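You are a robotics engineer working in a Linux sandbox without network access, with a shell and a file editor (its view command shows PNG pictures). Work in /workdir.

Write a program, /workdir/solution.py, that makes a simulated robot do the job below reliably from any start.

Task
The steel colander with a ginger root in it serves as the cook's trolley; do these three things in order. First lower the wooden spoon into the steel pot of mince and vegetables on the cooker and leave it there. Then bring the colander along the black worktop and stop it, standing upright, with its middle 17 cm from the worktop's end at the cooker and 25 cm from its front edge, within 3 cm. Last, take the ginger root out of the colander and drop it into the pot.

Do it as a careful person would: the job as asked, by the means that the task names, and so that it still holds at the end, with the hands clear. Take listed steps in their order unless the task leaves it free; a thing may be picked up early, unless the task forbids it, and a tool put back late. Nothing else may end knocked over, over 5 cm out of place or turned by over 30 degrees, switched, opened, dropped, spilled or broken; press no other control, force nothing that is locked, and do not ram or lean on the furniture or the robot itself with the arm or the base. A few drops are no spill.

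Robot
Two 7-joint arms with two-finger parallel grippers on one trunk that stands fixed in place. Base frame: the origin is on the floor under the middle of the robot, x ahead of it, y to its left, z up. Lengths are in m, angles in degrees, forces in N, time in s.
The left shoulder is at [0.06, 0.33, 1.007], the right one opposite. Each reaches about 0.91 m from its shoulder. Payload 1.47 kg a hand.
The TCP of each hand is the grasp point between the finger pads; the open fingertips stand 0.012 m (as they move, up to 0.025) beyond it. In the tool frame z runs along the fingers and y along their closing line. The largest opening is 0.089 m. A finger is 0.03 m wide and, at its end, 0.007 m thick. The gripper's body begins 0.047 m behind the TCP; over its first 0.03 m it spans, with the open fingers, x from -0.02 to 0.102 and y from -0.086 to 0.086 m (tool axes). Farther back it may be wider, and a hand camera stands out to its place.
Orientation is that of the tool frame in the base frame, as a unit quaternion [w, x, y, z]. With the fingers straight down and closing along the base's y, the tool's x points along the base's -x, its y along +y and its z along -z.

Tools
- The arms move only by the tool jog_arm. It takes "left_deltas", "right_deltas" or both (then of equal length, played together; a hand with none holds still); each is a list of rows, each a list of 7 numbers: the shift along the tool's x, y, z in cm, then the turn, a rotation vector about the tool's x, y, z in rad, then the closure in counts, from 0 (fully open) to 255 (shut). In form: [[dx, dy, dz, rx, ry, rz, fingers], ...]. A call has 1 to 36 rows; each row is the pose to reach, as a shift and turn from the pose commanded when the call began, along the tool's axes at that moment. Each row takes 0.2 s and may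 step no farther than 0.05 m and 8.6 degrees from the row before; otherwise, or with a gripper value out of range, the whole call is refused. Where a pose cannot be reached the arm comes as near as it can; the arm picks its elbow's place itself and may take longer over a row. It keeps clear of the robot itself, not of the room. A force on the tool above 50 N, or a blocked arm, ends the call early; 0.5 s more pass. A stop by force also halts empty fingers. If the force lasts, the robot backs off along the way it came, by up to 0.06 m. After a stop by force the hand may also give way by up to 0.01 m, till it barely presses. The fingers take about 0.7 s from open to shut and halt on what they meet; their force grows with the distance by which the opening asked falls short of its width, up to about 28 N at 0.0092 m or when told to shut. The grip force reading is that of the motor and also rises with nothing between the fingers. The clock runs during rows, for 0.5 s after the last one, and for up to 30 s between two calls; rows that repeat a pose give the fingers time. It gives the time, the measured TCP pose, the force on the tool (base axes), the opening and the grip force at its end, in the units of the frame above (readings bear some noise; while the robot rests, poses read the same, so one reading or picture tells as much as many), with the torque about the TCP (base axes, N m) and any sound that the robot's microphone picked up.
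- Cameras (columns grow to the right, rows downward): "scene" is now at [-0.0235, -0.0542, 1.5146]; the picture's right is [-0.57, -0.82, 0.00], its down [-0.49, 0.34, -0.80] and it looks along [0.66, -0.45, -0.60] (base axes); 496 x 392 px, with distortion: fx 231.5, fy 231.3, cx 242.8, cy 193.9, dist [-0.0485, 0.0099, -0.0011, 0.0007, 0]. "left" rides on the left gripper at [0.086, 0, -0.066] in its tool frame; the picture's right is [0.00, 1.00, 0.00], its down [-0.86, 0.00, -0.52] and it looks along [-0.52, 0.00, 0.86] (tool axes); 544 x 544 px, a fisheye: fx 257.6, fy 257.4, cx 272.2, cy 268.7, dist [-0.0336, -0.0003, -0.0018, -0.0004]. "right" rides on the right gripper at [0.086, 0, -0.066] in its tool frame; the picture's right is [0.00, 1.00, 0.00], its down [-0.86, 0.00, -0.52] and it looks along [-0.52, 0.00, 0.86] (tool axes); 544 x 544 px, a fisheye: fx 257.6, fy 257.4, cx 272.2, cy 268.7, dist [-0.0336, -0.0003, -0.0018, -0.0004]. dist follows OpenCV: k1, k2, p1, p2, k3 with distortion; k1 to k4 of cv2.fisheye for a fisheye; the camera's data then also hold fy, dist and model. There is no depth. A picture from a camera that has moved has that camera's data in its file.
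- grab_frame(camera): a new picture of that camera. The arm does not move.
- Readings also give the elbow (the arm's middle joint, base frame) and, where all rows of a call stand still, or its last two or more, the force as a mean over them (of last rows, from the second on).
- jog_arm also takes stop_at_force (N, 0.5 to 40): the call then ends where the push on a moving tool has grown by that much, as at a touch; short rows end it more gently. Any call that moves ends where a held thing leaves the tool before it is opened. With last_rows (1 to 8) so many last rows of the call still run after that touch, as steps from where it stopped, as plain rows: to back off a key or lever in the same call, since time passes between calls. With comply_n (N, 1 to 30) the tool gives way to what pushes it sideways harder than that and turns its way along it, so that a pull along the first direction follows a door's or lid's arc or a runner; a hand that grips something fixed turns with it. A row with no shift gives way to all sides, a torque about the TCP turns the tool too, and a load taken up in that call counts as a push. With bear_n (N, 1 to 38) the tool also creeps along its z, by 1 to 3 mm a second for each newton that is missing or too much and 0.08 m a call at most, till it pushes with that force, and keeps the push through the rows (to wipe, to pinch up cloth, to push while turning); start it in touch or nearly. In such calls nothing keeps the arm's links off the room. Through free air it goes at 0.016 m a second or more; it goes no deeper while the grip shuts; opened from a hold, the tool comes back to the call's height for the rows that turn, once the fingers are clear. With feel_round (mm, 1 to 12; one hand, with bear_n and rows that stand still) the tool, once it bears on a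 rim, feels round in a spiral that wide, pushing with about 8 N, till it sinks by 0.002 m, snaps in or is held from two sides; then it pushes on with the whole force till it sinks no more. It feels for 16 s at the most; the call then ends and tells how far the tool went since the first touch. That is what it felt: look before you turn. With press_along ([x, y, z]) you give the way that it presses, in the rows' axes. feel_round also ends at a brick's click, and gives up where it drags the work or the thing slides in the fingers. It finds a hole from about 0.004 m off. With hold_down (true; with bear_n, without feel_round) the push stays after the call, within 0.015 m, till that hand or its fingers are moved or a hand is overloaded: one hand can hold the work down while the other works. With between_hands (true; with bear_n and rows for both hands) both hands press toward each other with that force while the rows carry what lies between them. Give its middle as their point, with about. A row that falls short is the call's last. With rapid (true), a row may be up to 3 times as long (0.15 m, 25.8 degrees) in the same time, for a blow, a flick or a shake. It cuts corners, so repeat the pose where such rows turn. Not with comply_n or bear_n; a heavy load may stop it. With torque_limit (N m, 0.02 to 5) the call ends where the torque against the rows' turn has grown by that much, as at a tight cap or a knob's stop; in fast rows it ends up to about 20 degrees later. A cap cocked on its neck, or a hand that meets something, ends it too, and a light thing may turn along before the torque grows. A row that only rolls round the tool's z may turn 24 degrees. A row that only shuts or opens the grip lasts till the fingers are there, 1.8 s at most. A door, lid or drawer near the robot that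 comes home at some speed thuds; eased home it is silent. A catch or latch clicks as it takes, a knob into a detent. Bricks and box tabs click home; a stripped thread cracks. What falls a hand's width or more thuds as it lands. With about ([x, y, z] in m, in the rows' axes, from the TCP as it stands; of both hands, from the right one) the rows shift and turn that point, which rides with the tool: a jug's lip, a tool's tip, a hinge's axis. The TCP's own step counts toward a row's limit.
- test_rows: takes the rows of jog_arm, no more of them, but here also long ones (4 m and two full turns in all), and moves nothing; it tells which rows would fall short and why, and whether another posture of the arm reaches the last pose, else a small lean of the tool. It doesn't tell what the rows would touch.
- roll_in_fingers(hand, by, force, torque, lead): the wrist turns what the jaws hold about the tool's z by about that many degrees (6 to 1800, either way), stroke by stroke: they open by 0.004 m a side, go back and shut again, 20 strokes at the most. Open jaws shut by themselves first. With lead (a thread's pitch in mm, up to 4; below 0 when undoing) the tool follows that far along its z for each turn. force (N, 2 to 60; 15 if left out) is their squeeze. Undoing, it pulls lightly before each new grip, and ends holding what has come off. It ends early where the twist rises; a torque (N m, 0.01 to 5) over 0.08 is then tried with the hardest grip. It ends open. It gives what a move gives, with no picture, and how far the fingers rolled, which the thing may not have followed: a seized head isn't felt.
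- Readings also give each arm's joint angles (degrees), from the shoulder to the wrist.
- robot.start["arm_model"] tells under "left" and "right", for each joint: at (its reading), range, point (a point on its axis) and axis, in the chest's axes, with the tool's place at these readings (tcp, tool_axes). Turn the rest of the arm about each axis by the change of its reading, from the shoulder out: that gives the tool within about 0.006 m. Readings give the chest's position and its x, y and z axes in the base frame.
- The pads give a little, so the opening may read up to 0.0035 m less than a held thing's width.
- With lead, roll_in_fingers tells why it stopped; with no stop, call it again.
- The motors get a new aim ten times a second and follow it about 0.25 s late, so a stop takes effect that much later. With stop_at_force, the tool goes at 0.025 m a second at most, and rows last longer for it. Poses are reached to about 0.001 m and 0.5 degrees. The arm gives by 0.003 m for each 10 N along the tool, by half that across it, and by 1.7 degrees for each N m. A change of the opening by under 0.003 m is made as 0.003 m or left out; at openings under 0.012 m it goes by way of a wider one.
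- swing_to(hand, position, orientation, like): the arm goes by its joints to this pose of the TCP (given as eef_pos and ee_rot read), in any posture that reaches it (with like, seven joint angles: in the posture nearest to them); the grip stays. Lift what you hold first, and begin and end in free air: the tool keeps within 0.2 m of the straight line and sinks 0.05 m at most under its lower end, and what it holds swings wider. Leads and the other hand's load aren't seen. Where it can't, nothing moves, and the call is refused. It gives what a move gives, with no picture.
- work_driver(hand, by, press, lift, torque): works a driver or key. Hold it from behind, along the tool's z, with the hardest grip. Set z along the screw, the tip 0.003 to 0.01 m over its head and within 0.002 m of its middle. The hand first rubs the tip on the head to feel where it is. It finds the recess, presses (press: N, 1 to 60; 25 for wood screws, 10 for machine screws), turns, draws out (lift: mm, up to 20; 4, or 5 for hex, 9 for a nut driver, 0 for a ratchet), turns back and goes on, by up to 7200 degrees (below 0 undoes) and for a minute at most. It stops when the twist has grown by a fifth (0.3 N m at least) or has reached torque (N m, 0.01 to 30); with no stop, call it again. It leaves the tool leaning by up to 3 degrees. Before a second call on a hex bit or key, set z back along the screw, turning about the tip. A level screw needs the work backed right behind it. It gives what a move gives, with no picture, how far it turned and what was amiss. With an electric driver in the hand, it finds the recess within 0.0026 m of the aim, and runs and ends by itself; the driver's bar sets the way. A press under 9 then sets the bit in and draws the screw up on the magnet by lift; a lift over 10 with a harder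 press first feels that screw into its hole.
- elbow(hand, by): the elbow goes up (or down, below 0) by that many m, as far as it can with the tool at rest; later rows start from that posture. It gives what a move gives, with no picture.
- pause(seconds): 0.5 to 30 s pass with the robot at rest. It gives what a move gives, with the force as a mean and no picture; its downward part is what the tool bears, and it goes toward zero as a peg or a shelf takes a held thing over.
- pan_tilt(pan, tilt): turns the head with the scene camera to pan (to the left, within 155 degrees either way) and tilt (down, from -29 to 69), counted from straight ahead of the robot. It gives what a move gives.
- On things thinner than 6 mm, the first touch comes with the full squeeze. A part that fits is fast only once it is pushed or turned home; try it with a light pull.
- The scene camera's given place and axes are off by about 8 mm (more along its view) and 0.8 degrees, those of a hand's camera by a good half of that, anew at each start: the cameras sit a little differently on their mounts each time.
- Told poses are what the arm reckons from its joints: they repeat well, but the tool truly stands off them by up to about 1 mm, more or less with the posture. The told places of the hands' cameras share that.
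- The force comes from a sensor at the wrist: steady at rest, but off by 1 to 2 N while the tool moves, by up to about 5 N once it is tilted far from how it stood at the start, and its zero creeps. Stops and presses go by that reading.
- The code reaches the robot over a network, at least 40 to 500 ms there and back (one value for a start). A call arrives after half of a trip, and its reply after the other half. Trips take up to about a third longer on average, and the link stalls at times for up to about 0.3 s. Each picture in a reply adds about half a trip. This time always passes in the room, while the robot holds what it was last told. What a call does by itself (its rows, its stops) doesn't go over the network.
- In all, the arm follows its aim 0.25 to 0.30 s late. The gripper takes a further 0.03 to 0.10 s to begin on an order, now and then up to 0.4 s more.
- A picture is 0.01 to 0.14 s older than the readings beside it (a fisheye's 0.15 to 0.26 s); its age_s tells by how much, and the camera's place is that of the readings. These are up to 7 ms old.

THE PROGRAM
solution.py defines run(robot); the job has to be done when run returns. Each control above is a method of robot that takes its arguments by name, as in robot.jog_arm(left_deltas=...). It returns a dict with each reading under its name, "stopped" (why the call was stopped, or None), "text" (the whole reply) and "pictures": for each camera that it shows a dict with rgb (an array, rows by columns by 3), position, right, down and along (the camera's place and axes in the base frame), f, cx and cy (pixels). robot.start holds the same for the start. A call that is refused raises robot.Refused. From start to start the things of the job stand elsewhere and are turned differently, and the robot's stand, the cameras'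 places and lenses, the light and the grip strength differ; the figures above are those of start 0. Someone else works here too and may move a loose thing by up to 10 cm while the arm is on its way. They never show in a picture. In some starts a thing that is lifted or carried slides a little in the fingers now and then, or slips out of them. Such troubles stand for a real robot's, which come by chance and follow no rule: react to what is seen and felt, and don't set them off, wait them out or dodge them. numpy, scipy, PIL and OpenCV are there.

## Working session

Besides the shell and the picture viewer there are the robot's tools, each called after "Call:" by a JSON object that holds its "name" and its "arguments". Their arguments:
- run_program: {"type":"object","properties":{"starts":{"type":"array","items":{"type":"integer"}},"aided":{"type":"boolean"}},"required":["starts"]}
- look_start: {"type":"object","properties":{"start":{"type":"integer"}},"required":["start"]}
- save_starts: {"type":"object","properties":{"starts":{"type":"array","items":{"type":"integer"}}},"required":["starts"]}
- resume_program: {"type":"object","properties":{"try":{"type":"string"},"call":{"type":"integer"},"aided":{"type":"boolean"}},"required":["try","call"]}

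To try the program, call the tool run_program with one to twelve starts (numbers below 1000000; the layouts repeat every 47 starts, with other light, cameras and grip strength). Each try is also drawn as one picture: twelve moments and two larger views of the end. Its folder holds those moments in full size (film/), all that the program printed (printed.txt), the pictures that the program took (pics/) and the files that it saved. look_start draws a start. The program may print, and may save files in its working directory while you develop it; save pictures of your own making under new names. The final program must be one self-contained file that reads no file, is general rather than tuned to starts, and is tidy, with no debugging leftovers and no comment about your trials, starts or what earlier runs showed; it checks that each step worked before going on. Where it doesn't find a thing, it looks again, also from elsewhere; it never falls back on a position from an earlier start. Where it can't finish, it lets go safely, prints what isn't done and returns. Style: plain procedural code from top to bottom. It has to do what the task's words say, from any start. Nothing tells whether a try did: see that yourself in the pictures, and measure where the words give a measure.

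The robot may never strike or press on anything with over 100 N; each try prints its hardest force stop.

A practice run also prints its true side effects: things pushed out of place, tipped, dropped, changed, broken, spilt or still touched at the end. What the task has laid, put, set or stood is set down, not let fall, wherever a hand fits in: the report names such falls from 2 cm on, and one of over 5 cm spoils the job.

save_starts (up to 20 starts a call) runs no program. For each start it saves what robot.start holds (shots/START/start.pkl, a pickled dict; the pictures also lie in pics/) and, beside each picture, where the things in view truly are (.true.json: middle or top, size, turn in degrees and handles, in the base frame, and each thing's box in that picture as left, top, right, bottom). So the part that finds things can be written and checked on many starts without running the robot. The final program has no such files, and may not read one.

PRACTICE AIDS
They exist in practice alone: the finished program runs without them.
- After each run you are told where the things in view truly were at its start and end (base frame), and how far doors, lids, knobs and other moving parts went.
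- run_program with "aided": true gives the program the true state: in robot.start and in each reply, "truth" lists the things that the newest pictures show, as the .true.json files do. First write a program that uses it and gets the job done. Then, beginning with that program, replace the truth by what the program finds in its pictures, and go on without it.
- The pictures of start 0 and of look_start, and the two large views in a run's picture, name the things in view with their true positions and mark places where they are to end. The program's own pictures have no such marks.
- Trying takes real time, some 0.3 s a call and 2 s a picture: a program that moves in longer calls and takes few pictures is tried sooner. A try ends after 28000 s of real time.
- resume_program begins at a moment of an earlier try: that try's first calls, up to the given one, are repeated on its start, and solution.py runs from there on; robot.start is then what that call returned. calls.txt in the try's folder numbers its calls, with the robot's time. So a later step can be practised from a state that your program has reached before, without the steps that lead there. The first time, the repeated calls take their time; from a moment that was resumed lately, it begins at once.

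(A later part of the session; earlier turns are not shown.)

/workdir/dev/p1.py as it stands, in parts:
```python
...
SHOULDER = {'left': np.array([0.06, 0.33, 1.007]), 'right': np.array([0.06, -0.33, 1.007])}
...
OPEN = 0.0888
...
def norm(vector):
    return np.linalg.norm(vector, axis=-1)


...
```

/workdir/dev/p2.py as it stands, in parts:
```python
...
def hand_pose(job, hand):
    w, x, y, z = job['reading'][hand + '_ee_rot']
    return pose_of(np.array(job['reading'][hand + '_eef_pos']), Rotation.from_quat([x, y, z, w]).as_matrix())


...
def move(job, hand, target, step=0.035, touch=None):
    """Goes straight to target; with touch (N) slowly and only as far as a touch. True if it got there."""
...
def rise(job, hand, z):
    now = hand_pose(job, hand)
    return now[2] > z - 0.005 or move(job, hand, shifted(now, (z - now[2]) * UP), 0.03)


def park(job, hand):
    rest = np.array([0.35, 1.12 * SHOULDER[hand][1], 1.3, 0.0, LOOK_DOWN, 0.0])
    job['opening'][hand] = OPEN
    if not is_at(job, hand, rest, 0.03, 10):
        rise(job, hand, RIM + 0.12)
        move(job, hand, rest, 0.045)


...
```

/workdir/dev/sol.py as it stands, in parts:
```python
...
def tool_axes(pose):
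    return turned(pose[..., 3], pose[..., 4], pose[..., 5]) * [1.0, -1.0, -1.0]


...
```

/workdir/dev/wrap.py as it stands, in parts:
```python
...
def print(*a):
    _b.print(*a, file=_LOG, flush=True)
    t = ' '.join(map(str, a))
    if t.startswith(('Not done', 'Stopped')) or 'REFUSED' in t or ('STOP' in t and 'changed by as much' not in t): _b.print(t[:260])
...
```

View /workdir/dev/v.png

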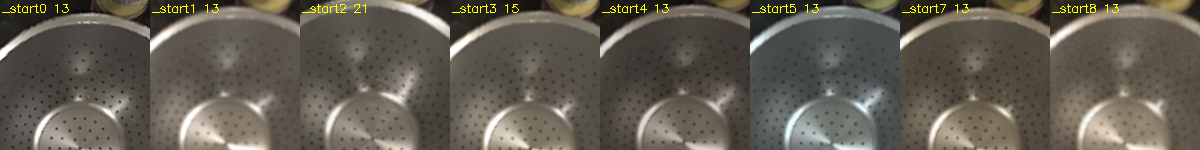

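Call:
{"name": "run_program", "arguments": {"starts": [9,10,11,12,13,14,15,16,17,18,19,37], "aided": true}}

```text
start 9: the program ran to its end; ended at 217 s after 118 calls; force stops 0; side effects: none; picture: runs/012_start9/film.png
truly, at the start (base frame, m): wooden spoon middle [0.62, -0.491, 0.926], turned -177.0 degrees; steel pot middle [0.704, -0.163, 0.991], turned -150.0 degrees; colander middle [0.33, -0.68, 0.982], turned -90.0 degrees; ginger root middle [0.42, -0.68, 0.934], turned -90.0 degrees; medium burner cap middle [0.442, -0.169, 0.919], turned -90.0 degrees; small burner cap middle [0.442, 0.117, 0.919], turned -90.0 degrees; oven temperature knob middle [0.273, 0.018, 0.828], turned to 0.0 degrees (shut 0.0, open 270.0); pan support middle [0.565, -0.172, 0.918], turned -90.0 degrees; pan support middle [0.564, 0.116, 0.918], turned -90.0 degrees; back right burner knob middle [0.273, -0.195, 0.828], turned to 0.0 degrees (shut 0.0, open 170.0)
truly, at the end (base frame, m): wooden spoon middle [0.687, -0.233, 1.027], turned 100.0 degrees; steel pot middle [0.704, -0.163, 0.991], turned -150.0 degrees; colander middle [0.43, -0.512, 0.982], turned -90.0 degrees; ginger root middle [0.76, -0.156, 0.993], turned 179.0 degrees; medium burner cap middle [0.442, -0.169, 0.919], turned -90.0 degrees
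truly, parts that move: oven temperature knob turns from 0 (shut) to 270 (open) degrees: 0 at the start, 0 to 0 on the way, 0 at the end; back right burner knob turns from 0 (shut) to 170 (open) degrees: 0 at the start, 0 to 0 on the way, 0 at the end; back left burner knob turns from 0 (shut) to 170 (open) degrees: 0 at the start, 0 to 0 on the way, 0 at the end; front left burner knob turns from 0 (shut) to 170 (open) degrees: 0 at the start, 0 to 0 on the way, 0 at the end; socket switch turns from -7 (shut) to 7 (open) degrees: -7 at the start, -7 to -7 on the way, -7 at the end; second socket switch turns from -7 (shut) to 7 (open) degrees: 7 at the start, 7 to 7 on the way, 7 at the end; top drawer slides from 0 (shut) to 475 (open) mm: 0 at the start, 0 to 0 on the way, 0 at the end; second drawer slides from 0 (shut) to 475 (open) mm: 0 at the start, 0 to 0 on the way, 0 at the end
#20 t42 lower_spoon<spoon_into_pot<run r [0.618, -0.488, 1.08] [3, 0, 0] J[-4, 23, -16, 69, 6, 89, -22] el1.26 F[0.1, 0.1, 0.0] w0.0000 STOP stopped in row 7 (right hand): the held thing left the tool; the commanded pose is now the measured one

start 10: the program ran to its end; ended at 202 s after 106 calls; force stops 0; side effects: none; picture: runs/012_start10/film.png
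truly, at the start (base frame, m): wooden spoon middle [0.334, -0.375, 0.926], turned -164.0 degrees; steel pot middle [0.704, -0.113, 0.991], turned -150.0 degrees; colander middle [0.33, -0.63, 0.982], turned -90.0 degrees; ginger root middle [0.42, -0.63, 0.934], turned -90.0 degrees; medium burner cap middle [0.442, -0.119, 0.919], turned -90.0 degrees; small burner cap middle [0.442, 0.167, 0.919], turned -90.0 degrees; pan support middle [0.565, -0.122, 0.918], turned -90.0 degrees; oven temperature knob middle [0.273, 0.068, 0.828], turned to 0.0 degrees (shut 0.0, open 270.0); pan support middle [0.564, 0.166, 0.918], turned -90.0 degrees
truly, at the end (base frame, m): wooden spoon middle [0.676, -0.065, 1.018], turned -80.0 degrees; steel pot middle [0.701, -0.113, 0.991], turned -151.0 degrees; colander middle [0.429, -0.465, 0.982], turned -88.0 degrees; ginger root middle [0.631, -0.139, 0.989], turned -143.0 degrees; jar lid middle [0.505, -0.675, 1.02], turned -130.0 degrees; small burner cap middle [0.442, 0.167, 0.919], turned -90.0 degrees
truly, parts that move: oven temperature knob turns from 0 (shut) to 270 (open) degrees: 0 at the start, 0 to 0 on the way, 0 at the end; front right burner knob turns from 0 (shut) to 170 (open) degrees: 0 at the start, 0 to 0 on the way, 0 at the end; back right burner knob turns from 0 (shut) to 170 (open) degrees: 0 at the start, 0 to 0 on the way, 0 at the end; top drawer slides from 0 (shut) to 475 (open) mm: 0 at the start, 0 to 0 on the way, 0 at the end; second drawer slides from 0 (shut) to 475 (open) mm: 0 at the start, 0 to 0 on the way, 0 at the end; socket switch turns from -7 (shut) to 7 (open) degrees: -7 at the start, -7 to -7 on the way, -7 at the end

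start 11: the program ran to its end; ended at 187 s after 94 calls; force stops 1, the hardest at 54 N; side effects: none; picture: runs/012_start11/film.png
truly, at the start (base frame, m): wooden spoon middle [0.386, -0.399, 0.926], turned -170.0 degrees; steel pot middle [0.704, -0.163, 0.991], turned -150.0 degrees; colander middle [0.33, -0.68, 0.982], turned -90.0 degrees; black worktop top [0.54, -1.16, 0.92], turned -90.0 degrees; ginger root middle [0.42, -0.68, 0.934], turned -90.0 degrees; lid middle [0.505, -0.88, 1.187], turned -120.0 degrees; jar lid middle [0.505, -0.725, 1.02], turned -130.0 degrees; small burner cap middle [0.442, 0.117, 0.919], turned -90.0 degrees; medium burner cap middle [0.442, -0.169, 0.919], turned -90.0 degrees; sunflower oil bottle middle [0.505, -0.88, 1.056], turned -120.0 degrees; garlic paste jar middle [0.505, -0.725, 0.971], turned -130.0 degrees; oven temperature knob middle [0.273, 0.018, 0.828], turned to 0.0 degrees (shut 0.0, open 270.0); pan support middle [0.565, 0.115, 0.918], turned -90.0 degrees; pan support middle [0.564, -0.172, 0.918], turned -90.0 degrees
truly, at the end (base frame, m): wooden spoon middle [0.663, -0.118, 1.02], turned -71.0 degrees; steel pot middle [0.704, -0.163, 0.991], turned -150.0 degrees; colander middle [0.436, -0.514, 0.982], turned -59.0 degrees; ginger root middle [0.464, -0.498, 0.956], turned -78.0 degrees; medium burner cap middle [0.442, -0.169, 0.919], turned -90.0 degrees
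truly, parts that move: oven temperature knob turns from 0 (shut) to 270 (open) degrees: 0 at the start, 0 to 0 on the way, 0 at the end; front right burner knob turns from 0 (shut) to 170 (open) degrees: 0 at the start, 0 to 0 on the way, 0 at the end; back right burner knob turns from 0 (shut) to 170 (open) degrees: 0 at the start, 0 to 0 on the way, 0 at the end; top drawer slides from 0 (shut) to 475 (open) mm: 0 at the start, 0 to 0 on the way, 0 at the end; second drawer slides from 0 (shut) to 475 (open) mm: 0 at the start, 0 to 0 on the way, 0 at the end
#68 t132 set_in_colander<load_colander<run r [0.316, -0.458, 1.049] [-100, 10, -2] J[-38, -40, 14, 138, -1, 81, 73] el1.26 F[-0.2, -0.9, -0.2] w0.0656 STOP stopped in row 7 (right hand): the force on the tool passed its limit at 54 N (the readings are from aft
Not done: dropping the ginger into the pot

start 12: the program ran to its end; ended at 209 s after 107 calls; force stops 0; side effects: none; picture: runs/012_start12/film.png
truly, at the start (base frame, m): wooden spoon middle [0.593, -0.368, 0.926], turned 169.0 degrees; steel pot middle [0.754, -0.113, 0.991], turned -150.0 degrees; colander middle [0.38, -0.63, 0.982], turned -90.0 degrees; black worktop top [0.59, -1.11, 0.92], turned -90.0 degrees; ginger root middle [0.47, -0.63, 0.934], turned -90.0 degrees; medium burner cap middle [0.492, -0.119, 0.919], turned -90.0 degrees; small burner cap middle [0.492, 0.167, 0.919], turned -90.0 degrees; oven temperature knob middle [0.323, 0.068, 0.828], turned to 0.0 degrees (shut 0.0, open 270.0); back right burner knob middle [0.323, -0.145, 0.828], turned to 0.0 degrees (shut 0.0, open 170.0); pan support middle [0.615, -0.122, 0.918], turned -90.0 degrees; back left burner knob middle [0.323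, 0.19, 0.828], turned to 0.0 degrees (shut 0.0, open 170.0)
truly, at the end (base frame, m): wooden spoon middle [0.758, -0.177, 1.025], turned 111.0 degrees; steel pot middle [0.754, -0.113, 0.991], turned -150.0 degrees; colander middle [0.481, -0.478, 0.982], turned -91.0 degrees; black worktop top [0.59, -1.11, 0.92], turned -90.0 degrees; ginger root middle [0.806, -0.084, 0.99], turned 33.0 degrees
truly, parts that move: oven temperature knob turns from 0 (shut) to 270 (open) degrees: 0 at the start, 0 to 0 on the way, 0 at the end; back right burner knob turns from 0 (shut) to 170 (open) degrees: 0 at the start, 0 to 0 on the way, 0 at the end; back left burner knob turns from 0 (shut) to 170 (open) degrees: 0 at the start, 0 to 0 on the way, 0 at the end; front left burner knob turns from 0 (shut) to 170 (open) degrees: 0 at the start, 0 to 0 on the way, 0 at the end; top drawer slides from 0 (shut) to 475 (open) mm: 0 at the start, 0 to 0 on the way, 0 at the end; front right burner knob turns from 0 (shut) to 170 (open) degrees: 0 at the start, 0 to 0 on the way, 0 at the end; second drawer slides from 0 (shut) to 475 (open) mm: 0 at the start, 0 to 0 on the way, 0 at the end

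start 13: the program ran to its end; ended at 208 s after 106 calls; force stops 0; side effects: none; picture: runs/012_start13/film.png
truly, at the start (base frame, m): wooden spoon middle [0.428, -0.35, 0.926], turned 179.0 degrees; steel pot middle [0.704, -0.113, 0.991], turned -150.0 degrees; colander middle [0.33, -0.63, 0.982], turned -90.0 degrees; ginger root middle [0.42, -0.63, 0.934], turned -90.0 degrees; medium burner cap middle [0.442, -0.119, 0.919], turned -90.0 degrees; small burner cap middle [0.442, 0.167, 0.919], turned -90.0 degrees; pan support middle [0.565, -0.122, 0.918], turned -90.0 degrees
truly, at the end (base frame, m): wooden spoon middle [0.657, -0.115, 1.05], turned 114.0 degrees; steel pot middle [0.704, -0.113, 0.991], turned -150.0 degrees; colander middle [0.435, -0.469, 0.982], turned -90.0 degrees; ginger root middle [0.749, -0.115, 0.993], turned -172.0 degrees; jar lid middle [0.505, -0.675, 1.02], turned -130.0 degrees; small burner cap middle [0.442, 0.167, 0.919], turned -90.0 degrees
truly, parts that move: front right burner knob turns from 0 (shut) to 170 (open) degrees: 0 at the start, 0 to 0 on the way, 0 at the end; back right burner knob turns from 0 (shut) to 170 (open) degrees: 0 at the start, 0 to 0 on the way, 0 at the end; top drawer slides from 0 (shut) to 475 (open) mm: 0 at the start, 0 to 0 on the way, 0 at the end; second drawer slides from 0 (shut) to 475 (open) mm: 0 at the start, 0 to 0 on the way, 0 at the end; cooker switch turns from -9 (shut) to 9 (open) degrees: 9 at the start, 9 to 9 on the way, 9 at the end

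start 14: the simulator could not run this start; take another

start 15: the program ran to its end; ended at 206 s after 105 calls; force stops 0; side effects: none; picture: runs/012_start15/film.png
truly, at the start (base frame, m): wooden spoon middle [0.456, -0.339, 0.926], turned -1.0 degrees; steel pot middle [0.704, -0.113, 0.991], turned -150.0 degrees; colander middle [0.33, -0.63, 0.982], turned -90.0 degrees; ginger root middle [0.42, -0.63, 0.934], turned -90.0 degrees; jar lid middle [0.505, -0.675, 1.02], turned -130.0 degrees; medium burner cap middle [0.442, -0.119, 0.919], turned -90.0 degrees; garlic paste jar middle [0.505, -0.675, 0.971], turned -130.0 degrees; lid middle [0.505, -0.83, 1.187], turned -120.0 degrees; small burner cap middle [0.442, 0.167, 0.919], turned -90.0 degrees; pan support middle [0.565, -0.122, 0.918], turned -90.0 degrees; oven temperature knob middle [0.273, 0.068, 0.828], turned to 0.0 degrees (shut 0.0, open 270.0); back right burner knob middle [0.273, -0.145, 0.828], turned to 0.0 degrees (shut 0.0, open 170.0); pan support middle [0.564, 0.166, 0.918], turned -90.0 degrees; sunflower oil bottle middle [0.505, -0.83, 1.056], turned -120.0 degrees
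truly, at the end (base frame, m): wooden spoon middle [0.677, -0.155, 1.017], turned 97.0 degrees; steel pot middle [0.704, -0.113, 0.991], turned -150.0 degrees; colander middle [0.429, -0.467, 0.982], turned -90.0 degrees; ginger root middle [0.77, -0.095, 0.992], turned -170.0 degrees; jar lid middle [0.505, -0.675, 1.02], turned -130.0 degrees; small burner cap middle [0.442, 0.167, 0.919], turned -90.0 degrees
truly, parts that move: oven temperature knob turns from 0 (shut) to 270 (open) degrees: 0 at the start, 0 to 0 on the way, 0 at the end; back right burner knob turns from 0 (shut) to 170 (open) degrees: 0 at the start, 0 to 0 on the way, 0 at the end; back left burner knob turns from 0 (shut) to 170 (open) degrees: 0 at the start, 0 to 0 on the way, 0 at the end; front right burner knob turns from 0 (shut) to 170 (open) degrees: 0 at the start, 0 to 0 on the way, 0 at the end; top drawer slides from 0 (shut) to 475 (open) mm: 0 at the start, 0 to 0 on the way, 0 at the end; second drawer slides from 0 (shut) to 475 (open) mm: 0 at the start, 0 to 0 on the way, 0 at the end; socket switch turns from -7 (shut) to 7 (open) degrees: -7 at the start, -7 to -7 on the way, -7 at the end; second socket switch turns from -7 (shut) to 7 (open) degrees: 7 at the start, 7 to 7 on the way, 7 at the end

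start 16: the program ran to its end; ended at 255 s after 134 calls; force stops 0; side effects: none; picture: runs/012_start16/film.png
truly, at the start (base frame, m): wooden spoon middle [0.476, -0.375, 0.926], turned 176.0 degrees; steel pot middle [0.704, -0.163, 0.991], turned -150.0 degrees; colander middle [0.33, -0.68, 0.982], turned -90.0 degrees; ginger root middle [0.42, -0.68, 0.934], turned -90.0 degrees; medium burner cap middle [0.442, -0.169, 0.919], turned -90.0 degrees; small burner cap middle [0.442, 0.117, 0.919], turned -90.0 degrees; pan support middle [0.564, -0.172, 0.918], turned -90.0 degrees; oven temperature knob middle [0.273, 0.018, 0.828], turned to 0.0 degrees (shut 0.0, open 270.0); pan support middle [0.565, 0.115, 0.918], turned -90.0 degrees
truly, at the end (base frame, m): wooden spoon middle [0.692, -0.228, 1.025], turned 101.0 degrees; steel pot middle [0.704, -0.163, 0.991], turned -150.0 degrees; colander middle [0.43, -0.519, 0.982], turned -90.0 degrees; ginger root middle [0.767, -0.164, 0.993], turned 9.0 degrees; medium burner cap middle [0.442, -0.169, 0.919], turned -90.0 degrees
truly, parts that move: oven temperature knob turns from 0 (shut) to 270 (open) degrees: 0 at the start, 0 to 0 on the way, 0 at the end; front right burner knob turns from 0 (shut) to 170 (open) degrees: 0 at the start, 0 to 0 on the way, 0 at the end; back right burner knob turns from 0 (shut) to 170 (open) degrees: 0 at the start, 0 to 0 on the way, 0 at the end; top drawer slides from 0 (shut) to 475 (open) mm: 0 at the start, 0 to 0 on the way, 0 at the end; second drawer slides from 0 (shut) to 475 (open) mm: 0 at the start, 0 to 0 on the way, 0 at the end

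start 17: the program ran to its end; ended at 282 s after 144 calls; force stops 0; side effects: none; picture: runs/012_start17/film.png
truly, at the start (base frame, m): wooden spoon middle [0.376, -0.343, 0.926], turned 15.0 degrees; steel pot middle [0.704, -0.113, 0.991], turned -150.0 degrees; colander middle [0.33, -0.63, 0.982], turned -90.0 degrees; ginger root middle [0.42, -0.63, 0.934], turned -90.0 degrees; medium burner cap middle [0.442, -0.119, 0.919], turned -90.0 degrees; small burner cap middle [0.442, 0.167, 0.919], turned -90.0 degrees; pan support middle [0.565, -0.122, 0.918], turned -90.0 degrees; oven temperature knob middle [0.273, 0.068, 0.828], turned to 0.0 degrees (shut 0.0, open 270.0); back right burner knob middle [0.273, -0.145, 0.828], turned to 0.0 degrees (shut 0.0, open 170.0); pan support middle [0.564, 0.166, 0.918], turned -90.0 degrees; front right burner knob middle [0.273, -0.22, 0.828], turned to 0.0 degrees (shut 0.0, open 170.0)
truly, at the end (base frame, m): wooden spoon middle [0.683, -0.173, 1.023], turned 101.0 degrees; steel pot middle [0.704, -0.113, 0.991], turned -150.0 degrees; colander middle [0.535, -0.438, 0.982], turned -112.0 degrees; ginger root middle [0.754, -0.109, 0.994], turned -158.0 degrees; jar lid middle [0.505, -0.675, 1.02], turned -130.0 degrees; small burner cap middle [0.442, 0.167, 0.919], turned -90.0 degrees
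truly, parts that move: oven temperature knob turns from 0 (shut) to 270 (open) degrees: 0 at the start, 0 to 0 on the way, 0 at the end; back right burner knob turns from 0 (shut) to 170 (open) degrees: 0 at the start, 0 to 0 on the way, 0 at the end; front right burner knob turns from 0 (shut) to 170 (open) degrees: 0 at the start, 0 to 0 on the way, 0 at the end; back left burner knob turns from 0 (shut) to 170 (open) degrees: 0 at the start, 0 to 0 on the way, 0 at the end; top drawer slides from 0 (shut) to 475 (open) mm: 0 at the start, 0 to 0 on the way, 0 at the end; second drawer slides from 0 (shut) to 475 (open) mm: 0 at the start, 0 to 0 on the way, 0 at the end; socket switch turns from -7 (shut) to 7 (open) degrees: -7 at the start, -7 to -7 on the way, -7 at the end
#20 t43 lower_spoon<spoon_into_pot<run r [0.345, -0.352, 1.106] [16, 12, 0] J[14, -48, -13, 135, -7, 81, -11] el1.24 F[0.9, 0.4, -0.1] w0.0000 STOP stopped in row 8 (right hand): the held thing left the tool; the commanded pose is now the measured one

start 18: the program did not end by itself; ended at 170 s after 95 calls; force stops 0; side effects: ginger is still touched; picture: runs/012_start18/film.png
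truly, at the start (base frame, m): wooden spoon middle [0.378, -0.389, 0.926], turned 161.0 degrees; steel pot middle [0.754, -0.113, 0.991], turned -150.0 degrees; colander middle [0.38, -0.63, 0.982], turned -90.0 degrees; black worktop top [0.59, -1.11, 0.92], turned -90.0 degrees; ginger root middle [0.47, -0.63, 0.934], turned -90.0 degrees; medium burner cap middle [0.492, -0.119, 0.919], turned -90.0 degrees; back right burner knob middle [0.323, -0.145, 0.828], turned to 0.0 degrees (shut 0.0, open 170.0); small burner cap middle [0.492, 0.167, 0.919], turned -90.0 degrees; oven temperature knob middle [0.323, 0.068, 0.828], turned to 0.0 degrees (shut 0.0, open 270.0); pan support middle [0.614, -0.122, 0.918], turned -90.0 degrees; front right burner knob middle [0.323, -0.22, 0.828], turned to 0.0 degrees (shut 0.0, open 170.0)
truly, at the end (base frame, m): wooden spoon middle [0.759, -0.176, 1.025], turned 110.0 degrees; steel pot middle [0.754, -0.113, 0.991], turned -150.0 degrees; colander middle [0.476, -0.477, 0.982], turned -91.0 degrees; black worktop top [0.59, -1.11, 0.92], turned -90.0 degrees; ginger root middle [0.477, -0.467, 1.095], turned -112.0 degrees; jar lid middle [0.555, -0.675, 1.02], turned -130.0 degrees; garlic paste jar middle [0.555, -0.675, 0.971], turned -130.0 degrees; top drawer middle [0.477, -0.57, 0.789], slid to 0.0 (shut 0.0, open 0.475); teaspoon middle [0.575, -0.75, 0.927], turned -10.0 degrees; sunflower oil bottle middle [0.555, -0.83, 1.056], turned -120.0 degrees; medium burner cap middle [0.492, -0.119, 0.919], turned -90.0 degrees; front right burner knob middle [0.323, -0.22, 0.828], turned to 0.0 degrees (shut 0.0, open 170.0); pan support middle [0.614, -0.122, 0.918], turned -90.0 degrees; cream tea towel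 middle [0.798, -0.699, 0.943], its own corners [[0.682, -0.737, 0.933], [0.758, -0.826, 0.925], [0.947, -0.725, 0.972], [0.826, -0.511, 0.925]], 26% lying open; wooden chopping board middle [0.908, -0.475, 1.093], turned -90.0 degrees
truly, parts that move: back right burner knob turns from 0 (shut) to 170 (open) degrees: 0 at the start, 0 to 0 on the way, 0 at the end; oven temperature knob turns from 0 (shut) to 270 (open) degrees: 0 at the start, 0 to 0 on the way, 0 at the end; front right burner knob turns from 0 (shut) to 170 (open) degrees: 0 at the start, 0 to 0 on the way, 0 at the end; back left burner knob turns from 0 (shut) to 170 (open) degrees: 0 at the start, 0 to 0 on the way, 0 at the end; top drawer slides from 0 (shut) to 475 (open) mm: 0 at the start, 0 to 0 on the way, 0 at the end; second drawer slides from 0 (shut) to 475 (open) mm: 0 at the start, 0 to 0 on the way, 0 at the end; socket switch turns from -7 (shut) to 7 (open) degrees: -7 at the start, -7 to -7 on the way, -7 at the end; second socket switch turns from -7 (shut) to 7 (open) degrees: 7 at the start, 7 to 7 on the way, 7 at the end

start 19: the simulator could not run this start; take another

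start 37: the program ran to its end; ended at 207 s after 110 calls; force stops 0; side effects: none; picture: runs/012_start37/film.png
truly, at the start (base frame, m): wooden spoon middle [0.42, 0.168, 0.926], turned -3.0 degrees; steel pot middle [0.754, 0.437, 0.991], turned -150.0 degrees; colander middle [0.38, -0.08, 0.982], turned -90.0 degrees; black worktop top [0.59, -0.56, 0.92], turned -90.0 degrees; ginger root middle [0.47, -0.08, 0.934], turned -90.0 degrees; jar lid middle [0.555, -0.125, 1.02], turned -130.0 degrees; lid middle [0.555, -0.28, 1.187], turned -120.0 degrees; garlic paste jar middle [0.555, -0.125, 0.971], turned -130.0 degrees; sunflower oil bottle middle [0.555, -0.28, 1.056], turned -120.0 degrees; teaspoon middle [0.575, -0.2, 0.927], turned -10.0 degrees; top drawer middle [0.477, -0.02, 0.789], slid to 0.0 (shut 0.0, open 0.475)
truly, at the end (base frame, m): wooden spoon middle [0.718, 0.478, 1.019], turned -72.0 degrees; steel pot middle [0.754, 0.437, 0.991], turned -150.0 degrees; colander middle [0.484, 0.086, 0.982], turned -90.0 degrees; black worktop top [0.59, -0.56, 0.92], turned -90.0 degrees; ginger root middle [0.81, 0.438, 0.991], turned -9.0 degrees; lid middle [0.555, -0.28, 1.187], turned -120.0 degrees; sunflower oil bottle middle [0.555, -0.28, 1.056], turned -120.0 degrees; spice plate middle [0.38, -0.55, 0.933], turned -90.0 degrees; medium burner cap middle [0.492, 0.431, 0.919], turned -90.0 degrees; onion bowl middle [0.585, -0.405, 0.957], turned -90.0 degrees; jar lid middle [0.555, -0.125, 1.02], turned -130.0 degrees
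truly, parts that move: top drawer slides from 0 (shut) to 475 (open) mm: 0 at the start, 0 to 0 on the way, 0 at the end; front right burner knob turns from 0 (shut) to 170 (open) degrees: 0 at the start, 0 to 0 on the way, 0 at the end; back right burner knob turns from 0 (shut) to 170 (open) degrees: 0 at the start, 0 to 0 on the way, 0 at the end; second drawer slides from 0 (shut) to 475 (open) mm: 0 at the start, 0 to 0 on the way, 0 at the end
```

```bash
cd /workdir; ls runs | tail -14 | tr '\n' ' '; free -m | head -2; df -h /workdir | tail -1; echo; echo ====11; sed -n '/^#63 /,/^#73 /p' runs/012_start11/log.txt | cut -c1-175; tail -5 runs/012_start11/log.txt | cut -c1-150; echo ====13; sed -n '/plan_spoon/p;/^#18 /,/^#33 /p' runs/012_start13/log.txt | grep -v PIC | cut -c1-175; echo ====18; tail -4 runs/012_start18/log.txt | cut -c1-175; cat runs/012_start18/printed.txt | tail -5; tail -2 runs/012_start18/calls.txt | cut -c1-200
```

```text
011_start7 011_start8 012_start10 012_start11 012_start12 012_start13 012_start14 012_start15 012_start16 012_start17 012_start18 012_start19 012_start37 012_start9                total        used        free      shared  buff/cache   available
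Mem:            3984         271        3804          13          66        3713
/dev/vda        252G  2.0G   80G   3% /

====11
#63 PIC 20 right take_ginger<load_colander<run
#64 t126 rise<take_ginger<load_colander r [0.422, -0.679, 1.104] [-80, 12, 0] J[-38, -3, -2, 101, -8, 73, 42] el1.30 F[-0.1, -0.6, -0.4] w0.0656 
     TRUE colander [0.382, -0.461, 0.982] -89.0 0 [0.92, 1.045]
     TRUE ginger root [0.424, -0.679, 1.093] -92.0 0 [1.079, 1.108]
#65 PIC 21 right take_ginger<load_colander<run
  > take_ginger (right, {outline: arr(65, 3) mean [0.004, 0.002, 0.013], pose: [0.423, -0.68, 0.946, 280.0, 12.0, 0.0], height: 0.026}) (0.7s)
#66 t129 set_in_colander<load_colander<run r [0.316, -0.457, 1.104] [-100, 9, 0] J[-38, -40, 12, 129, -1, 87, 72] el1.26 F[-0.2, -0.6, -0.9] w0.0656 
     TRUE ginger root [0.318, -0.457, 1.094] -112.0 3 [1.077, 1.11]
#67 PIC 22 right set_in_colander<load_colander<run
#68 t132 set_in_colander<load_colander<run r [0.316, -0.458, 1.049] [-100, 10, -2] J[-38, -40, 14, 138, -1, 81, 73] el1.26 F[-0.2, -0.9, -0.2] w0.0656 STOP stopped in row 7 (r
     TEXT stops so far: 1, the hardest at 54 N
     TRUE colander [0.418, -0.467, 0.995] -90.0 14 [0.906, 1.084]
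     TRUE ginger root [0.317, -0.457, 1.037] -112.0 13 [1.012, 1.061]
#69 t133 lower<set_in_colander<load_colander r [0.316, -0.457, 1.038] [-100, 10, -2] J[-37, -40, 14, 140, -1, 79, 73] el1.26 F[-0.4, -0.5, 1.3] w0.0656 STOP stopped in row 4 (
     TEXT stops so far: 1, the hardest at 54 N
     TRUE colander [0.417, -0.465, 1.0] -90.0 21 [0.892, 1.109]
     TRUE ginger root [0.317, -0.457, 1.026] -112.0 12 [1.001, 1.05]
  > lower 0.089 (0.0s)
#70 t135 set_fingers<set_in_colander<load_colander r [0.316, -0.457, 1.037] [-100, 10, -2] J[-37, -40, 14, 140, -1, 78, 73] el1.26 F[-0.2, -0.4, 0.3] w0.0884 
     TEXT stops so far: 1, the hardest at 54 N
     TRUE colander [0.445, -0.47, 0.982] -61.0 0 [0.92, 1.045]
     TRUE ginger root [0.475, -0.46, 0.956] -82.0 0 [0.942, 0.97]
#71 t137 rise<set_in_colander<load_colander r [0.316, -0.458, 1.105] [-100, 10, -2] J[-38, -38, 13, 128, -2, 89, 72] el1.27 F[-0.2, -0.5, -0.3] w0.0884 
     TEXT stops so far: 1, the hardest at 54 N
#72 t138 rise<travel<look_at r [0.316, -0.457, 1.136] [-100, 10, -2] J[-38, -37, 13, 122, -2, 93, 72] el1.27 F[-0.2, -0.5, 0.1] w0.0884 
     TEXT stops so far: 1, the hardest at 54 N
#73 t142 travel<look_at<locate_colander r [0.327, -0.468, 1.224] [-27, 31, 0] J[-13, -53, -6, 126, -10, 76, 9] el1.23 F[-0.4, -0.7, 0.2] w0.0884 
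  > find_colander ([0.436, -0.511, 1.045], 0.668) (0.2s)
  > find_handles 120.000 (0.0s)
Not done: dropping the ginger into the pot
#94 t187 park<run<run r [0.349, -0.369, 1.3] [0, 31, 0] J[0, -45, -4, 108, -1, 86, -5] el1.25 F[-0.5, -0.3, 0.3] w0.0884 
     TEXT stops so far: 1, the hardest at 54 N
====13
  > plan_spoon (right, (0.170, 0.000, 0.000)) (0.7s)
#18 t41 take_spoon<spoon_into_pot<run r [0.441, -0.348, 0.944] [-1, 0, 0] J[2, -16, -5, 137, -2, 58, -1] el1.30 F[-0.2, 0.1, 0.1] w0.0500 
#19 t42 set_fingers<take_spoon<spoon_into_pot r [0.441, -0.348, 0.945] [-1, 0, 0] J[2, -15, -5, 137, -2, 59, 0] el1.30 F[-0.3, -0.6, 0.6] w0.0132 
     TRUE wooden spoon [0.363, -0.347, 0.926] 179.0 0 [0.92, 0.932]
  > take_spoon (right, {tip: [-0.17, -0.0, 0.019], axes: arr(3, 3) mean [0.334, -0.334, -0.332], yaw: -0.802}) (1.0s)
#21 t45 lower_spoon<spoon_into_pot<run r [0.442, -0.348, 1.103] [-1, 0, 0] J[2, -18, -4, 113, -2, 86, -1] el1.30 F[0.3, -0.1, -0.8] w0.0132 
     TRUE wooden spoon [0.364, -0.347, 1.085] 179.0 1 [1.078, 1.091]
     TRUE wooden spoon [0.364, -0.347, 1.084] 179.0 1 [1.078, 1.091]
#23 t49 lower_spoon<spoon_into_pot<run r [0.547, -0.376, 1.104] [-70, 0, 10] J[-4, -5, -3, 103, 5, 74, 62] el1.30 F[0.0, 0.1, -0.5] w0.0132 
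     TRUE wooden spoon [0.524, -0.301, 1.086] 110.0 11 [1.075, 1.096]
#25 t52 lower_spoon<spoon_into_pot<run r [0.695, -0.213, 1.102] [-70, 0, 10] J[8, 30, 4, 56, 0, 84, 81] el1.23 F[-0.4, 0.0, -0.6] w0.0132 
     TRUE wooden spoon [0.671, -0.138, 1.084] 110.0 10 [1.074, 1.094]
#27 t54 lower_spoon<spoon_into_pot<run r [0.683, -0.181, 1.072] [-69, 26, 9] J[23, 25, -2, 72, -26, 75, 95] el1.25 F[-0.1, 0.3, 0.6] w0.0132 
     TRUE wooden spoon [0.657, -0.116, 1.056] 114.0 10 [1.039, 1.072]
     TRUE wooden spoon [0.657, -0.116, 1.056] 114.0 10 [1.039, 1.073]
#29 t56 lower<lower_spoon<spoon_into_pot r [0.682, -0.181, 1.063] [-69, 26, 9] J[23, 25, -2, 74, -26, 73, 95] el1.25 F[-0.1, -0.1, 0.5] w0.0132 STOP stopped in row 3 (right ha
     TRUE wooden spoon [0.656, -0.116, 1.05] 114.0 9 [1.041, 1.06]
  > lower 0.042 (0.0s)
#31 t58 set_fingers<lower_spoon<spoon_into_pot r [0.682, -0.181, 1.063] [-69, 26, 9] J[23, 25, -2, 74, -26, 73, 95] el1.25 F[-0.3, -0.1, 0.1] w0.0324 
     TRUE wooden spoon [0.657, -0.116, 1.05] 114.0 0 [1.044, 1.056]
#32 t59 lower_spoon<spoon_into_pot<run r [0.683, -0.181, 1.086] [-70, 26, 9] J[24, 26, -2, 69, -26, 77, 94] el1.25 F[-0.1, 0.1, -0.3] w0.0324 
#33 t61 lower_spoon<spoon_into_pot<run r [0.695, -0.214, 1.133] [-70, 0, 10] J[8, 34, 3, 45, 0, 91, 81] el1.22 F[0.2, 0.1, -0.3] w0.0324 
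====18
#93 t167 set_fingers<take_ginger<ginger_into_pot r [0.476, -0.477, 0.964] [-85, 6, 0] J[-2, -7, -14, 125, -8, 60, 73] el1.30 F[-1.4, 0.5, 3.7] w0.0634 
     TRUE colander [0.476, -0.477, 0.982] -91.0 0 [0.92, 1.045]
     TRUE ginger root [0.477, -0.467, 0.956] -112.0 0 [0.942, 0.97]
#94 PIC 28 right take_ginger<ginger_into_pot<run
94 167.4 s grab_frame
95 169.5 s jog_arm
```

```bash
cd /workdir; cat > dev/ev.py <<'E'
"""Things that moved while no hand held or touched them, and other events of note."""
import sys,glob,re,numpy as np
for d in sorted(sum([glob.glob('/workdir/runs/%s*'%a) for a in sys.argv[1:]],[])):
    try: L=open(d+'/log.txt').read().split('\n')
    except OSError: continue
    last={};call='';out=[]
    for l in L:
        if l.startswith('#') and ' PIC ' not in l: call=l
        if 'SHORT' in l or 'REFUSED' in l or ('STOP' in l and 'changed by as' not in l): out.append('   '+(call[:110] if 'SHORT' in l else '')+' '+re.sub(r' J\[.*?\] el\S+','',l)[:190])
        m=re.match(r'\s+TRUE (.*?) (\[.*?\]) (\S+) (\S+)',l)
        if m:
            n,c=m[1],np.array(eval(m[2]))
            if n in last and np.linalg.norm(c-last[n])>.012:
                w=float(re.search(r' w(0\.\d+)',call)[1])
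                held={'wooden spoon':.007<w<.025,'colander':.003<w<.025,'ginger root':.003<w<.08}.get(n,False)
                if not held: out.append('   %s %s -> %s yaw %s tilt %s  at %s'%(n,last[n].tolist(),c.tolist(),m[3],m[4],call.split(' J[')[0]))
            last[n]=c
    if out: print(d.split('/')[-1]); print('\n'.join(out))
E
python dev/ev.py 011 012
```

```text
011_start1
   ginger root [0.641, -0.125, 1.012] -> [0.647, -0.122, 0.989] yaw -11.0 tilt 6  at #101 t194 set_fingers<drop_in_pot<ginger_into_pot r [0.646, -0.126, 1.021] [19, 18, 0]
011_start2
    #23 t49 lower_spoon<spoon_into_pot<run l [0.495, 0.191, 1.037] [-6, -6, 0] F[0.2, 0.3, 0.5] w0.0000 STOP stopped in row 5 (left hand): the held thing left the tool; the commanded pose is now
    #36 t71 lower_spoon<spoon_into_pot<run l [0.502, 0.194, 1.082] [-6, -6, 0] F[0.3, 0.1, -0.1] w0.0000 STOP stopped in row 7 (left hand): the held thing left the tool; the commanded pose is no
   wooden spoon [0.48, 0.197, 0.926] -> [0.502, 0.194, 0.926] yaw 173.0 tilt 0  at #36 t71 lower_spoon<spoon_into_pot<run l [0.502, 0.194, 1.082] [-6, -6, 0]
   ginger root [0.774, 0.44, 1.032] -> [0.775, 0.441, 0.988] yaw -10.0 tilt 14  at #136 t250 set_fingers<drop_in_pot<ginger_into_pot l [0.783, 0.44, 1.046] [8, 36, 0]
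011_start3
   wooden spoon [0.313, -0.37, 0.926] -> [0.322, -0.423, 0.926] yaw 169.0 tilt 0  at #15 t35 take_spoon<spoon_into_pot<run r [0.318, -0.375, 0.966] [-10, 0, 0]
011_start4
   ginger root [0.646, -0.134, 1.011] -> [0.65, -0.135, 0.99] yaw 22.0 tilt 7  at #101 t200 set_fingers<drop_in_pot<ginger_into_pot r [0.652, -0.132, 1.021] [18, 18, 0]
011_start8
   ginger root [0.815, -0.079, 1.017] -> [0.821, -0.074, 0.989] yaw -164.0 tilt 14  at #100 t199 set_fingers<drop_in_pot<ginger_into_pot r [0.806, -0.082, 1.016] [17, 45, 0]
012_start10
   ginger root [0.636, -0.141, 1.017] -> [0.631, -0.139, 0.99] yaw -143.0 tilt 7  at #101 t192 set_fingers<drop_in_pot<ginger_into_pot r [0.624, -0.152, 1.024] [38, 9, 0]
012_start11
   colander [0.312, -0.459, 0.982] -> [0.374, -0.509, 0.982] yaw -92.0 tilt 0  at #52 t108 travel<look_at<load_colander r [0.364, -0.623, 1.099] [-44, 31, 0]
   colander [0.39, -0.521, 0.982] -> [0.388, -0.507, 0.995] yaw -90.0 tilt 13  at #59 t118 take_ginger<load_colander<run r [0.423, -0.68, 0.982] [-80, 12, 0]
   colander [0.389, -0.503, 1.006] -> [0.382, -0.461, 0.982] yaw -89.0 tilt 0  at #64 t126 rise<take_ginger<load_colander r [0.422, -0.679, 1.104] [-80, 12, 0]
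    #68 t132 set_in_colander<load_colander<run r [0.316, -0.458, 1.049] [-100, 10, -2] F[-0.2, -0.9, -0.2] w0.0656 STOP stopped in row 7 (right hand): the force on the tool passed its limit at 5
   colander [0.382, -0.461, 0.982] -> [0.418, -0.467, 0.995] yaw -90.0 tilt 14  at #68 t132 set_in_colander<load_colander<run r [0.316, -0.458, 1.049] [-100, 10, -2]
   colander [0.417, -0.465, 1.0] -> [0.445, -0.47, 0.982] yaw -61.0 tilt 0  at #70 t135 set_fingers<set_in_colander<load_colander r [0.316, -0.457, 1.037] [-100, 10, -2]
   ginger root [0.317, -0.457, 1.026] -> [0.475, -0.46, 0.956] yaw -82.0 tilt 0  at #70 t135 set_fingers<set_in_colander<load_colander r [0.316, -0.457, 1.037] [-100, 10, -2]
012_start12
   ginger root [0.801, -0.089, 1.009] -> [0.806, -0.084, 0.991] yaw 33.0 tilt 15  at #102 t199 set_fingers<drop_in_pot<ginger_into_pot r [0.802, -0.087, 1.021] [17, 45, 0]
012_start13
   wooden spoon [0.428, -0.35, 0.926] -> [0.365, -0.355, 0.926] yaw 179.0 tilt 0  at #16 t37 take_spoon<spoon_into_pot<run r [0.441, -0.348, 0.966] [-1, 0, 0]
012_start15
   wooden spoon [0.677, -0.171, 1.024] -> [0.677, -0.159, 1.019] yaw 95.0 tilt 24  at #30 t54 set_fingers<lower_spoon<spoon_into_pot r [0.673, -0.183, 1.053] [92, -14, -9]
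012_start16
   colander [0.29, -0.46, 0.982] -> [0.293, -0.498, 0.982] yaw -91.0 tilt 0  at #52 t100 travel<look_at<load_colander r [0.362, -0.623, 1.098] [-44, 31, 0]
   colander [0.293, -0.498, 0.982] -> [0.297, -0.532, 0.982] yaw -91.0 tilt 0  at #52 t100 travel<look_at<load_colander r [0.362, -0.623, 1.098] [-44, 31, 0]
012_start17
    #20 t43 lower_spoon<spoon_into_pot<run r [0.345, -0.352, 1.106] [16, 12, 0] F[0.9, 0.4, -0.1] w0.0000 STOP stopped in row 8 (right hand): the held thing left the tool; the commanded pose is 
   wooden spoon [0.376, -0.343, 0.926] -> [0.349, -0.364, 0.926] yaw 13.0 tilt 7  at #20 t43 lower_spoon<spoon_into_pot<run r [0.345, -0.352, 1.106] [16, 12, 0]
   colander [0.289, -0.404, 0.982] -> [0.317, -0.418, 0.983] yaw -93.0 tilt 0  at #62 t118 travel<look_at<load_colander r [0.357, -0.574, 1.1] [-39, 31, 0]
   colander [0.317, -0.418, 0.983] -> [0.357, -0.439, 0.983] yaw -93.0 tilt 0  at #62 t118 travel<look_at<load_colander r [0.357, -0.574, 1.1] [-39, 31, 0]
   colander [0.433, -0.462, 0.982] -> [0.483, -0.436, 0.983] yaw -132.0 tilt 0  at #136 t263 drop_in_pot<ginger_into_pot<run r [0.738, -0.12, 1.106] [18, 27, 0]
   colander [0.483, -0.436, 0.983] -> [0.494, -0.442, 1.006] yaw -107.0 tilt 32  at #138 t270 lower<drop_in_pot<ginger_into_pot r [0.736, -0.12, 1.0] [18, 27, 0]
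   colander [0.494, -0.442, 1.006] -> [0.535, -0.438, 0.982] yaw -112.0 tilt 0  at #140 t274 drop_in_pot<ginger_into_pot<run r [0.736, -0.12, 1.105] [19, 27, 0]
012_start19
   colander [0.369, -0.469, 0.983] -> [0.425, -0.516, 0.983] yaw -90.0 tilt 0  at #53 t129 travel<look_at<load_colander r [0.412, -0.631, 1.099] [-41, 31, 0]
   colander [0.425, -0.516, 0.983] -> [0.435, -0.524, 0.982] yaw -90.0 tilt 0  at #55 t132 rise<travel<take_ginger r [0.412, -0.631, 1.135] [-41, 31, 0]
   colander [0.435, -0.524, 0.982] -> [0.433, -0.514, 0.994] yaw -89.0 tilt 12  at #60 t141 take_ginger<load_colander<run r [0.469, -0.688, 0.981] [-85, 6, 0]
   colander [0.433, -0.514, 0.994] -> [0.433, -0.509, 1.005] yaw -90.0 tilt 29  at #62 t144 lower<take_ginger<load_colander r [0.47, -0.685, 0.943] [-85, 6, 0]
    #65 t148 rise<take_ginger<load_colander r [0.47, -0.685, 1.038] [-85, 6, 0] F[-0.4, -0.2, -0.5] w0.0017 STOP stopped in row 5 (right hand): the held thing left the tool; the commanded pose i
   colander [0.436, -0.508, 1.005] -> [0.43, -0.47, 0.982] yaw -91.0 tilt 0  at #65 t148 rise<take_ginger<load_colander r [0.47, -0.685, 1.038] [-85, 6, 0]
012_start9
    #20 t42 lower_spoon<spoon_into_pot<run r [0.618, -0.488, 1.08] [3, 0, 0] F[0.1, 0.1, 0.0] w0.0000 STOP stopped in row 7 (right hand): the held thing left the tool; the commanded pose is now 
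   wooden spoon [0.62, -0.487, 0.926] -> [0.589, -0.482, 0.926] yaw -176.0 tilt 0  at #20 t42 lower_spoon<spoon_into_pot<run r [0.618, -0.488, 1.08] [3, 0, 0]
```

```bash
cd /workdir; echo ===17; grep "^#.* t[0-9]" runs/012_start17/log.txt | awk 'NR%6==0 || NR>88' | sed 's/<[a-z_<]* / /; s/ F\[.*//' | tail -32; for s in 14 19; do echo ==$s; ls runs/012_start$s | tr '\n' ' '; tail -2 runs/012_start$s/log.txt | cut -c1-170; done; cat > dev/inhand.py <<'E'
import sys,glob,re,numpy as np
sys.path.insert(0,'/workdir/dev')
from sol import tool_axes
for d in sorted(sum([glob.glob('/workdir/runs/%s*'%a) for a in sys.argv[1:]],[])):
    try: L=open(d+'/log.txt').read().split('\n')
    except OSError: continue
    o='';ref={};low=9
    for l in L:
        m=re.match(r'#\d+ t\d+ (\S+) (\w) (\[.*?\]) (\[.*?\]) J.* el(\S+) .* w(0\.\d+)',l)
        if m:
            pose=np.array(eval(m[3])+eval(m[4]),float); w=float(m[6]); who=m[1]; low=min(low,float(m[5]))
            if 'set_fingers' in who or w<.004: ref={}
        m=re.match(r'\s+TRUE (wooden spoon|ginger root) (\[.*?\])',l)
        if m and (.007<w<.025 and 'spoon' in who and 'spoon' in m[1] or .03<w<.08 and 'ginger' in m[1] and 'slide' not in who and 'spoon' not in who):
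            r=(np.array(eval(m[2]))-pose[:3])@tool_axes(pose); dlt=r-ref.setdefault(m[1],r)
            if np.abs(dlt).max()>.0045: o+=' %s %s %s'%(m[1][:2],who.split('<')[0],np.round(dlt*1000).astype(int).tolist())
    print(d.split('/')[-1],'el %.2f'%low,o[:230])
E
python dev/inhand.py 011 012
```

```text
===17
#9 t24 travel r [0.273, -0.565, 1.224] [-48, 31, 0] J[-15, -53, -14, 124, -22, 78, 20] el1.23
#18 t40 set_fingers r [0.345, -0.352, 0.948] [16, 12, 0] J[12, -50, -18, 161, -12, 56, -11] el1.23
#28 t55 take_spoon r [0.336, -0.367, 0.945] [13, 0, 0] J[10, -40, -16, 154, -11, 66, -10] el1.27
#39 t71 lower r [0.68, -0.179, 1.047] [100, -26, -10] J[47, 32, -36, 72, -9, 74, -83] el1.23
#48 t90 travel r [0.402, -0.539, 1.143] [-40, 0, 0] J[39, -26, -52, 101, -20, 96, 28] el1.28
#55 t108 rise r [0.362, -0.318, 1.123] [-40, 0, 1] J[38, -38, -23, 121, -13, 94, 58] el1.27
#64 t125 rise r [0.357, -0.574, 1.135] [-39, 31, 0] J[32, -64, -37, 132, -55, 81, 43] el1.18
#72 t137 rise r [0.42, -0.626, 1.105] [-75, 12, 0] J[46, -30, -62, 106, -37, 84, 63] el1.27
#80 t152 set_fingers r [0.451, -0.364, 1.054] [-50, 0, -1] J[49, -25, -44, 119, -18, 80, 61] el1.29
#87 t167 travel r [0.274, -0.605, 1.139] [-52, 31, 0] J[28, -74, -32, 134, -59, 94, 49] el1.13
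#96 t181 take_ginger r [0.419, -0.625, 1.075] [-75, 12, 0] J[53, -40, -64, 110, -46, 86, 70] el1.25
#106 t198 set_in_colander r [0.327, -0.404, 0.988] [-100, 9, 0] J[36, -50, -33, 146, -33, 84, 119] el1.23
#113 t216 travel r [0.413, -0.48, 1.143] [50, 0, 0] J[87, -65, -47, 99, -52, 123, -23] el1.16
#120 t231 set_fingers r [0.517, -0.537, 1.055] [50, 0, 0] J[97, -70, -62, 92, -67, 115, -31] el1.13
#126 t245 travel r [0.422, -0.46, 1.095] [70, 6, -1] J[92, -80, -45, 108, -58, 123, -34] el1.09
#128 t247 take_ginger r [0.422, -0.472, 1.075] [70, 6, 0] J[90, -82, -46, 110, -59, 122, -36] el1.08
#129 t249 take_ginger r [0.423, -0.472, 0.997] [70, 6, 0] J[86, -92, -52, 121, -66, 118, -35] el1.03
#131 t253 lower r [0.422, -0.474, 0.966] [69, 6, -1] J[84, -96, -55, 126, -70, 117, -35] el1.00
#132 t254 set_fingers r [0.422, -0.474, 0.966] [70, 6, -1] J[84, -96, -55, 126, -70, 117, -35] el1.00
#134 t257 rise r [0.424, -0.472, 1.102] [70, 6, 0] J[92, -79, -44, 105, -58, 124, -36] el1.10
#136 t263 drop_in_pot r [0.738, -0.12, 1.106] [18, 27, 0] J[157, -60, -83, 63, -78, 84, 26] el1.16
#138 t270 lower r [0.736, -0.12, 1.0] [18, 27, 0] J[149, -68, -86, 79, -84, 75, 33] el1.12
#139 t271 set_fingers r [0.736, -0.12, 0.998] [18, 27, 0] J[149, -68, -86, 80, -84, 74, 33] el1.12
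#140 t274 drop_in_pot r [0.736, -0.12, 1.105] [19, 27, 0] J[156, -60, -83, 64, -77, 84, 26] el1.16
#141 t275 rise r [0.736, -0.12, 1.135] [19, 27, 0] J[160, -58, -84, 57, -76, 87, 23] el1.17
#142 t277 travel r [0.62, -0.142, 1.234] [18, 31, 0] J[139, -51, -64, 77, -70, 92, 32] el1.21
#144 t282 park r [0.349, -0.369, 1.299] [0, 31, 0] J[92, -65, -16, 103, -56, 121, 46] el1.18
==14
log.txt meta.pkl pics printed.txt solution.py #82 t158 rise<slide_colander<colander_to_goal r [0.547, -0.468, 1.12] [-90, 0, 1] J[-18, 6, 3, 84, 0, 89, 74] el1.29 F[-0.1, -0.1, -0.2] w0.0452 
#83 t160 rise<travel<look_at r [0.547, -0.468, 1.136] [-90, 0, 1] J[-18, 7, 2, 81, 0, 91, 74] el1.29 F[-0.3, 0.1, -0.1] w0.0887 
==19
log.txt meta.pkl pics printed.txt solution.py #69 t157 travel<look_at<locate_colander r [0.333, -0.456, 1.224] [-25, 31, 0] J[9, -55, -13, 125, -23, 80, 21] el1.22 F[-0.8, -0.4, -0.4] w0.0887 
#70 PIC 22 right look_at<locate_colander<load_colander
011_start1 el 1.19 
011_start2 el 1.18  wo lower_spoon [-5, 0, 1] wo lower_spoon [-5, -1, 0]
011_start3 el 1.22  wo lower [1, 0, -5] wo lower [1, 0, -5]
011_start4 el 1.22 
011_start5 el 1.21 
011_start6 el 1.22 
011_start7 el 1.21 
011_start8 el 1.17  wo lower_spoon [-5, -1, 0] wo lower [-5, -1, 1]
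012_start10 el 1.10 
012_start11 el 1.21 
012_start12 el 1.20 
012_start13 el 1.20  wo lower_spoon [8, -2, -35] wo lower_spoon [8, -2, -35] wo lower [9, -2, -38]
012_start14 el 1.20 
012_start15 el 1.20 
012_start16 el 1.21 
012_start17 el 1.00 
012_start18 el 1.20 
012_start19 el 1.22  wo lower_spoon [-1, 0, 5] wo lower_spoon [-1, 0, 5] wo lower_spoon [-1, -1, 5]
012_start37 el 1.19 
012_start9 el 1.20 
```

```bash
cd /workdir; cp solution.py dev/draft1_solution.py; cp dev/p1.py dev/p1_v1.py; cp dev/p2.py dev/p2_v1.py; cat dev/p1.py dev/p2.py > solution.py; cat >> solution.py <<'E'

def run(robot):
    job = {'robot': robot, 'reading': robot.start, 'opening': {'left': OPEN, 'right': OPEN}, 'pics': []}
    def show(n):
        q=job['reading']; print(n,'t%.1f'%q['t'],np.round(hand_pose(job,'right'),3).tolist(),np.round(q['right_joint angles']).astype(int).tolist(),np.round(q['right_elbow'],2).tolist(),q['stopped'])
    for hand in SHOULDER: park(job, hand)
    show('park')
    for by in (0.3,-0.15,0.4,0.4):
        job['reading']=robot.elbow(hand='right',by=by); show(by)
    print([l for l in job['reading']['text'].split('\n') if not l.startswith(('left','right','chest'))])
    for p,t in ((-45,0),(-10,0),(-40,38)):
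        job['reading']=robot.pan_tilt(pan=p,tilt=t); robot.grab_frame(camera='scene')
    move(job,'right',np.array([.42,-.68,1.14,-75,6,0]))
    for by in (-0.12,0.4):
        job['reading']=robot.elbow(hand='right',by=by); show(by); robot.grab_frame(camera='scene')
    move(job,'right',np.array([.42,-.68,1.0,-75,6,0]),0.02,5.0); show('low'); robot.grab_frame(camera='scene')
    rise(job,'right',1.2)
E
```

```text
(no output)
```

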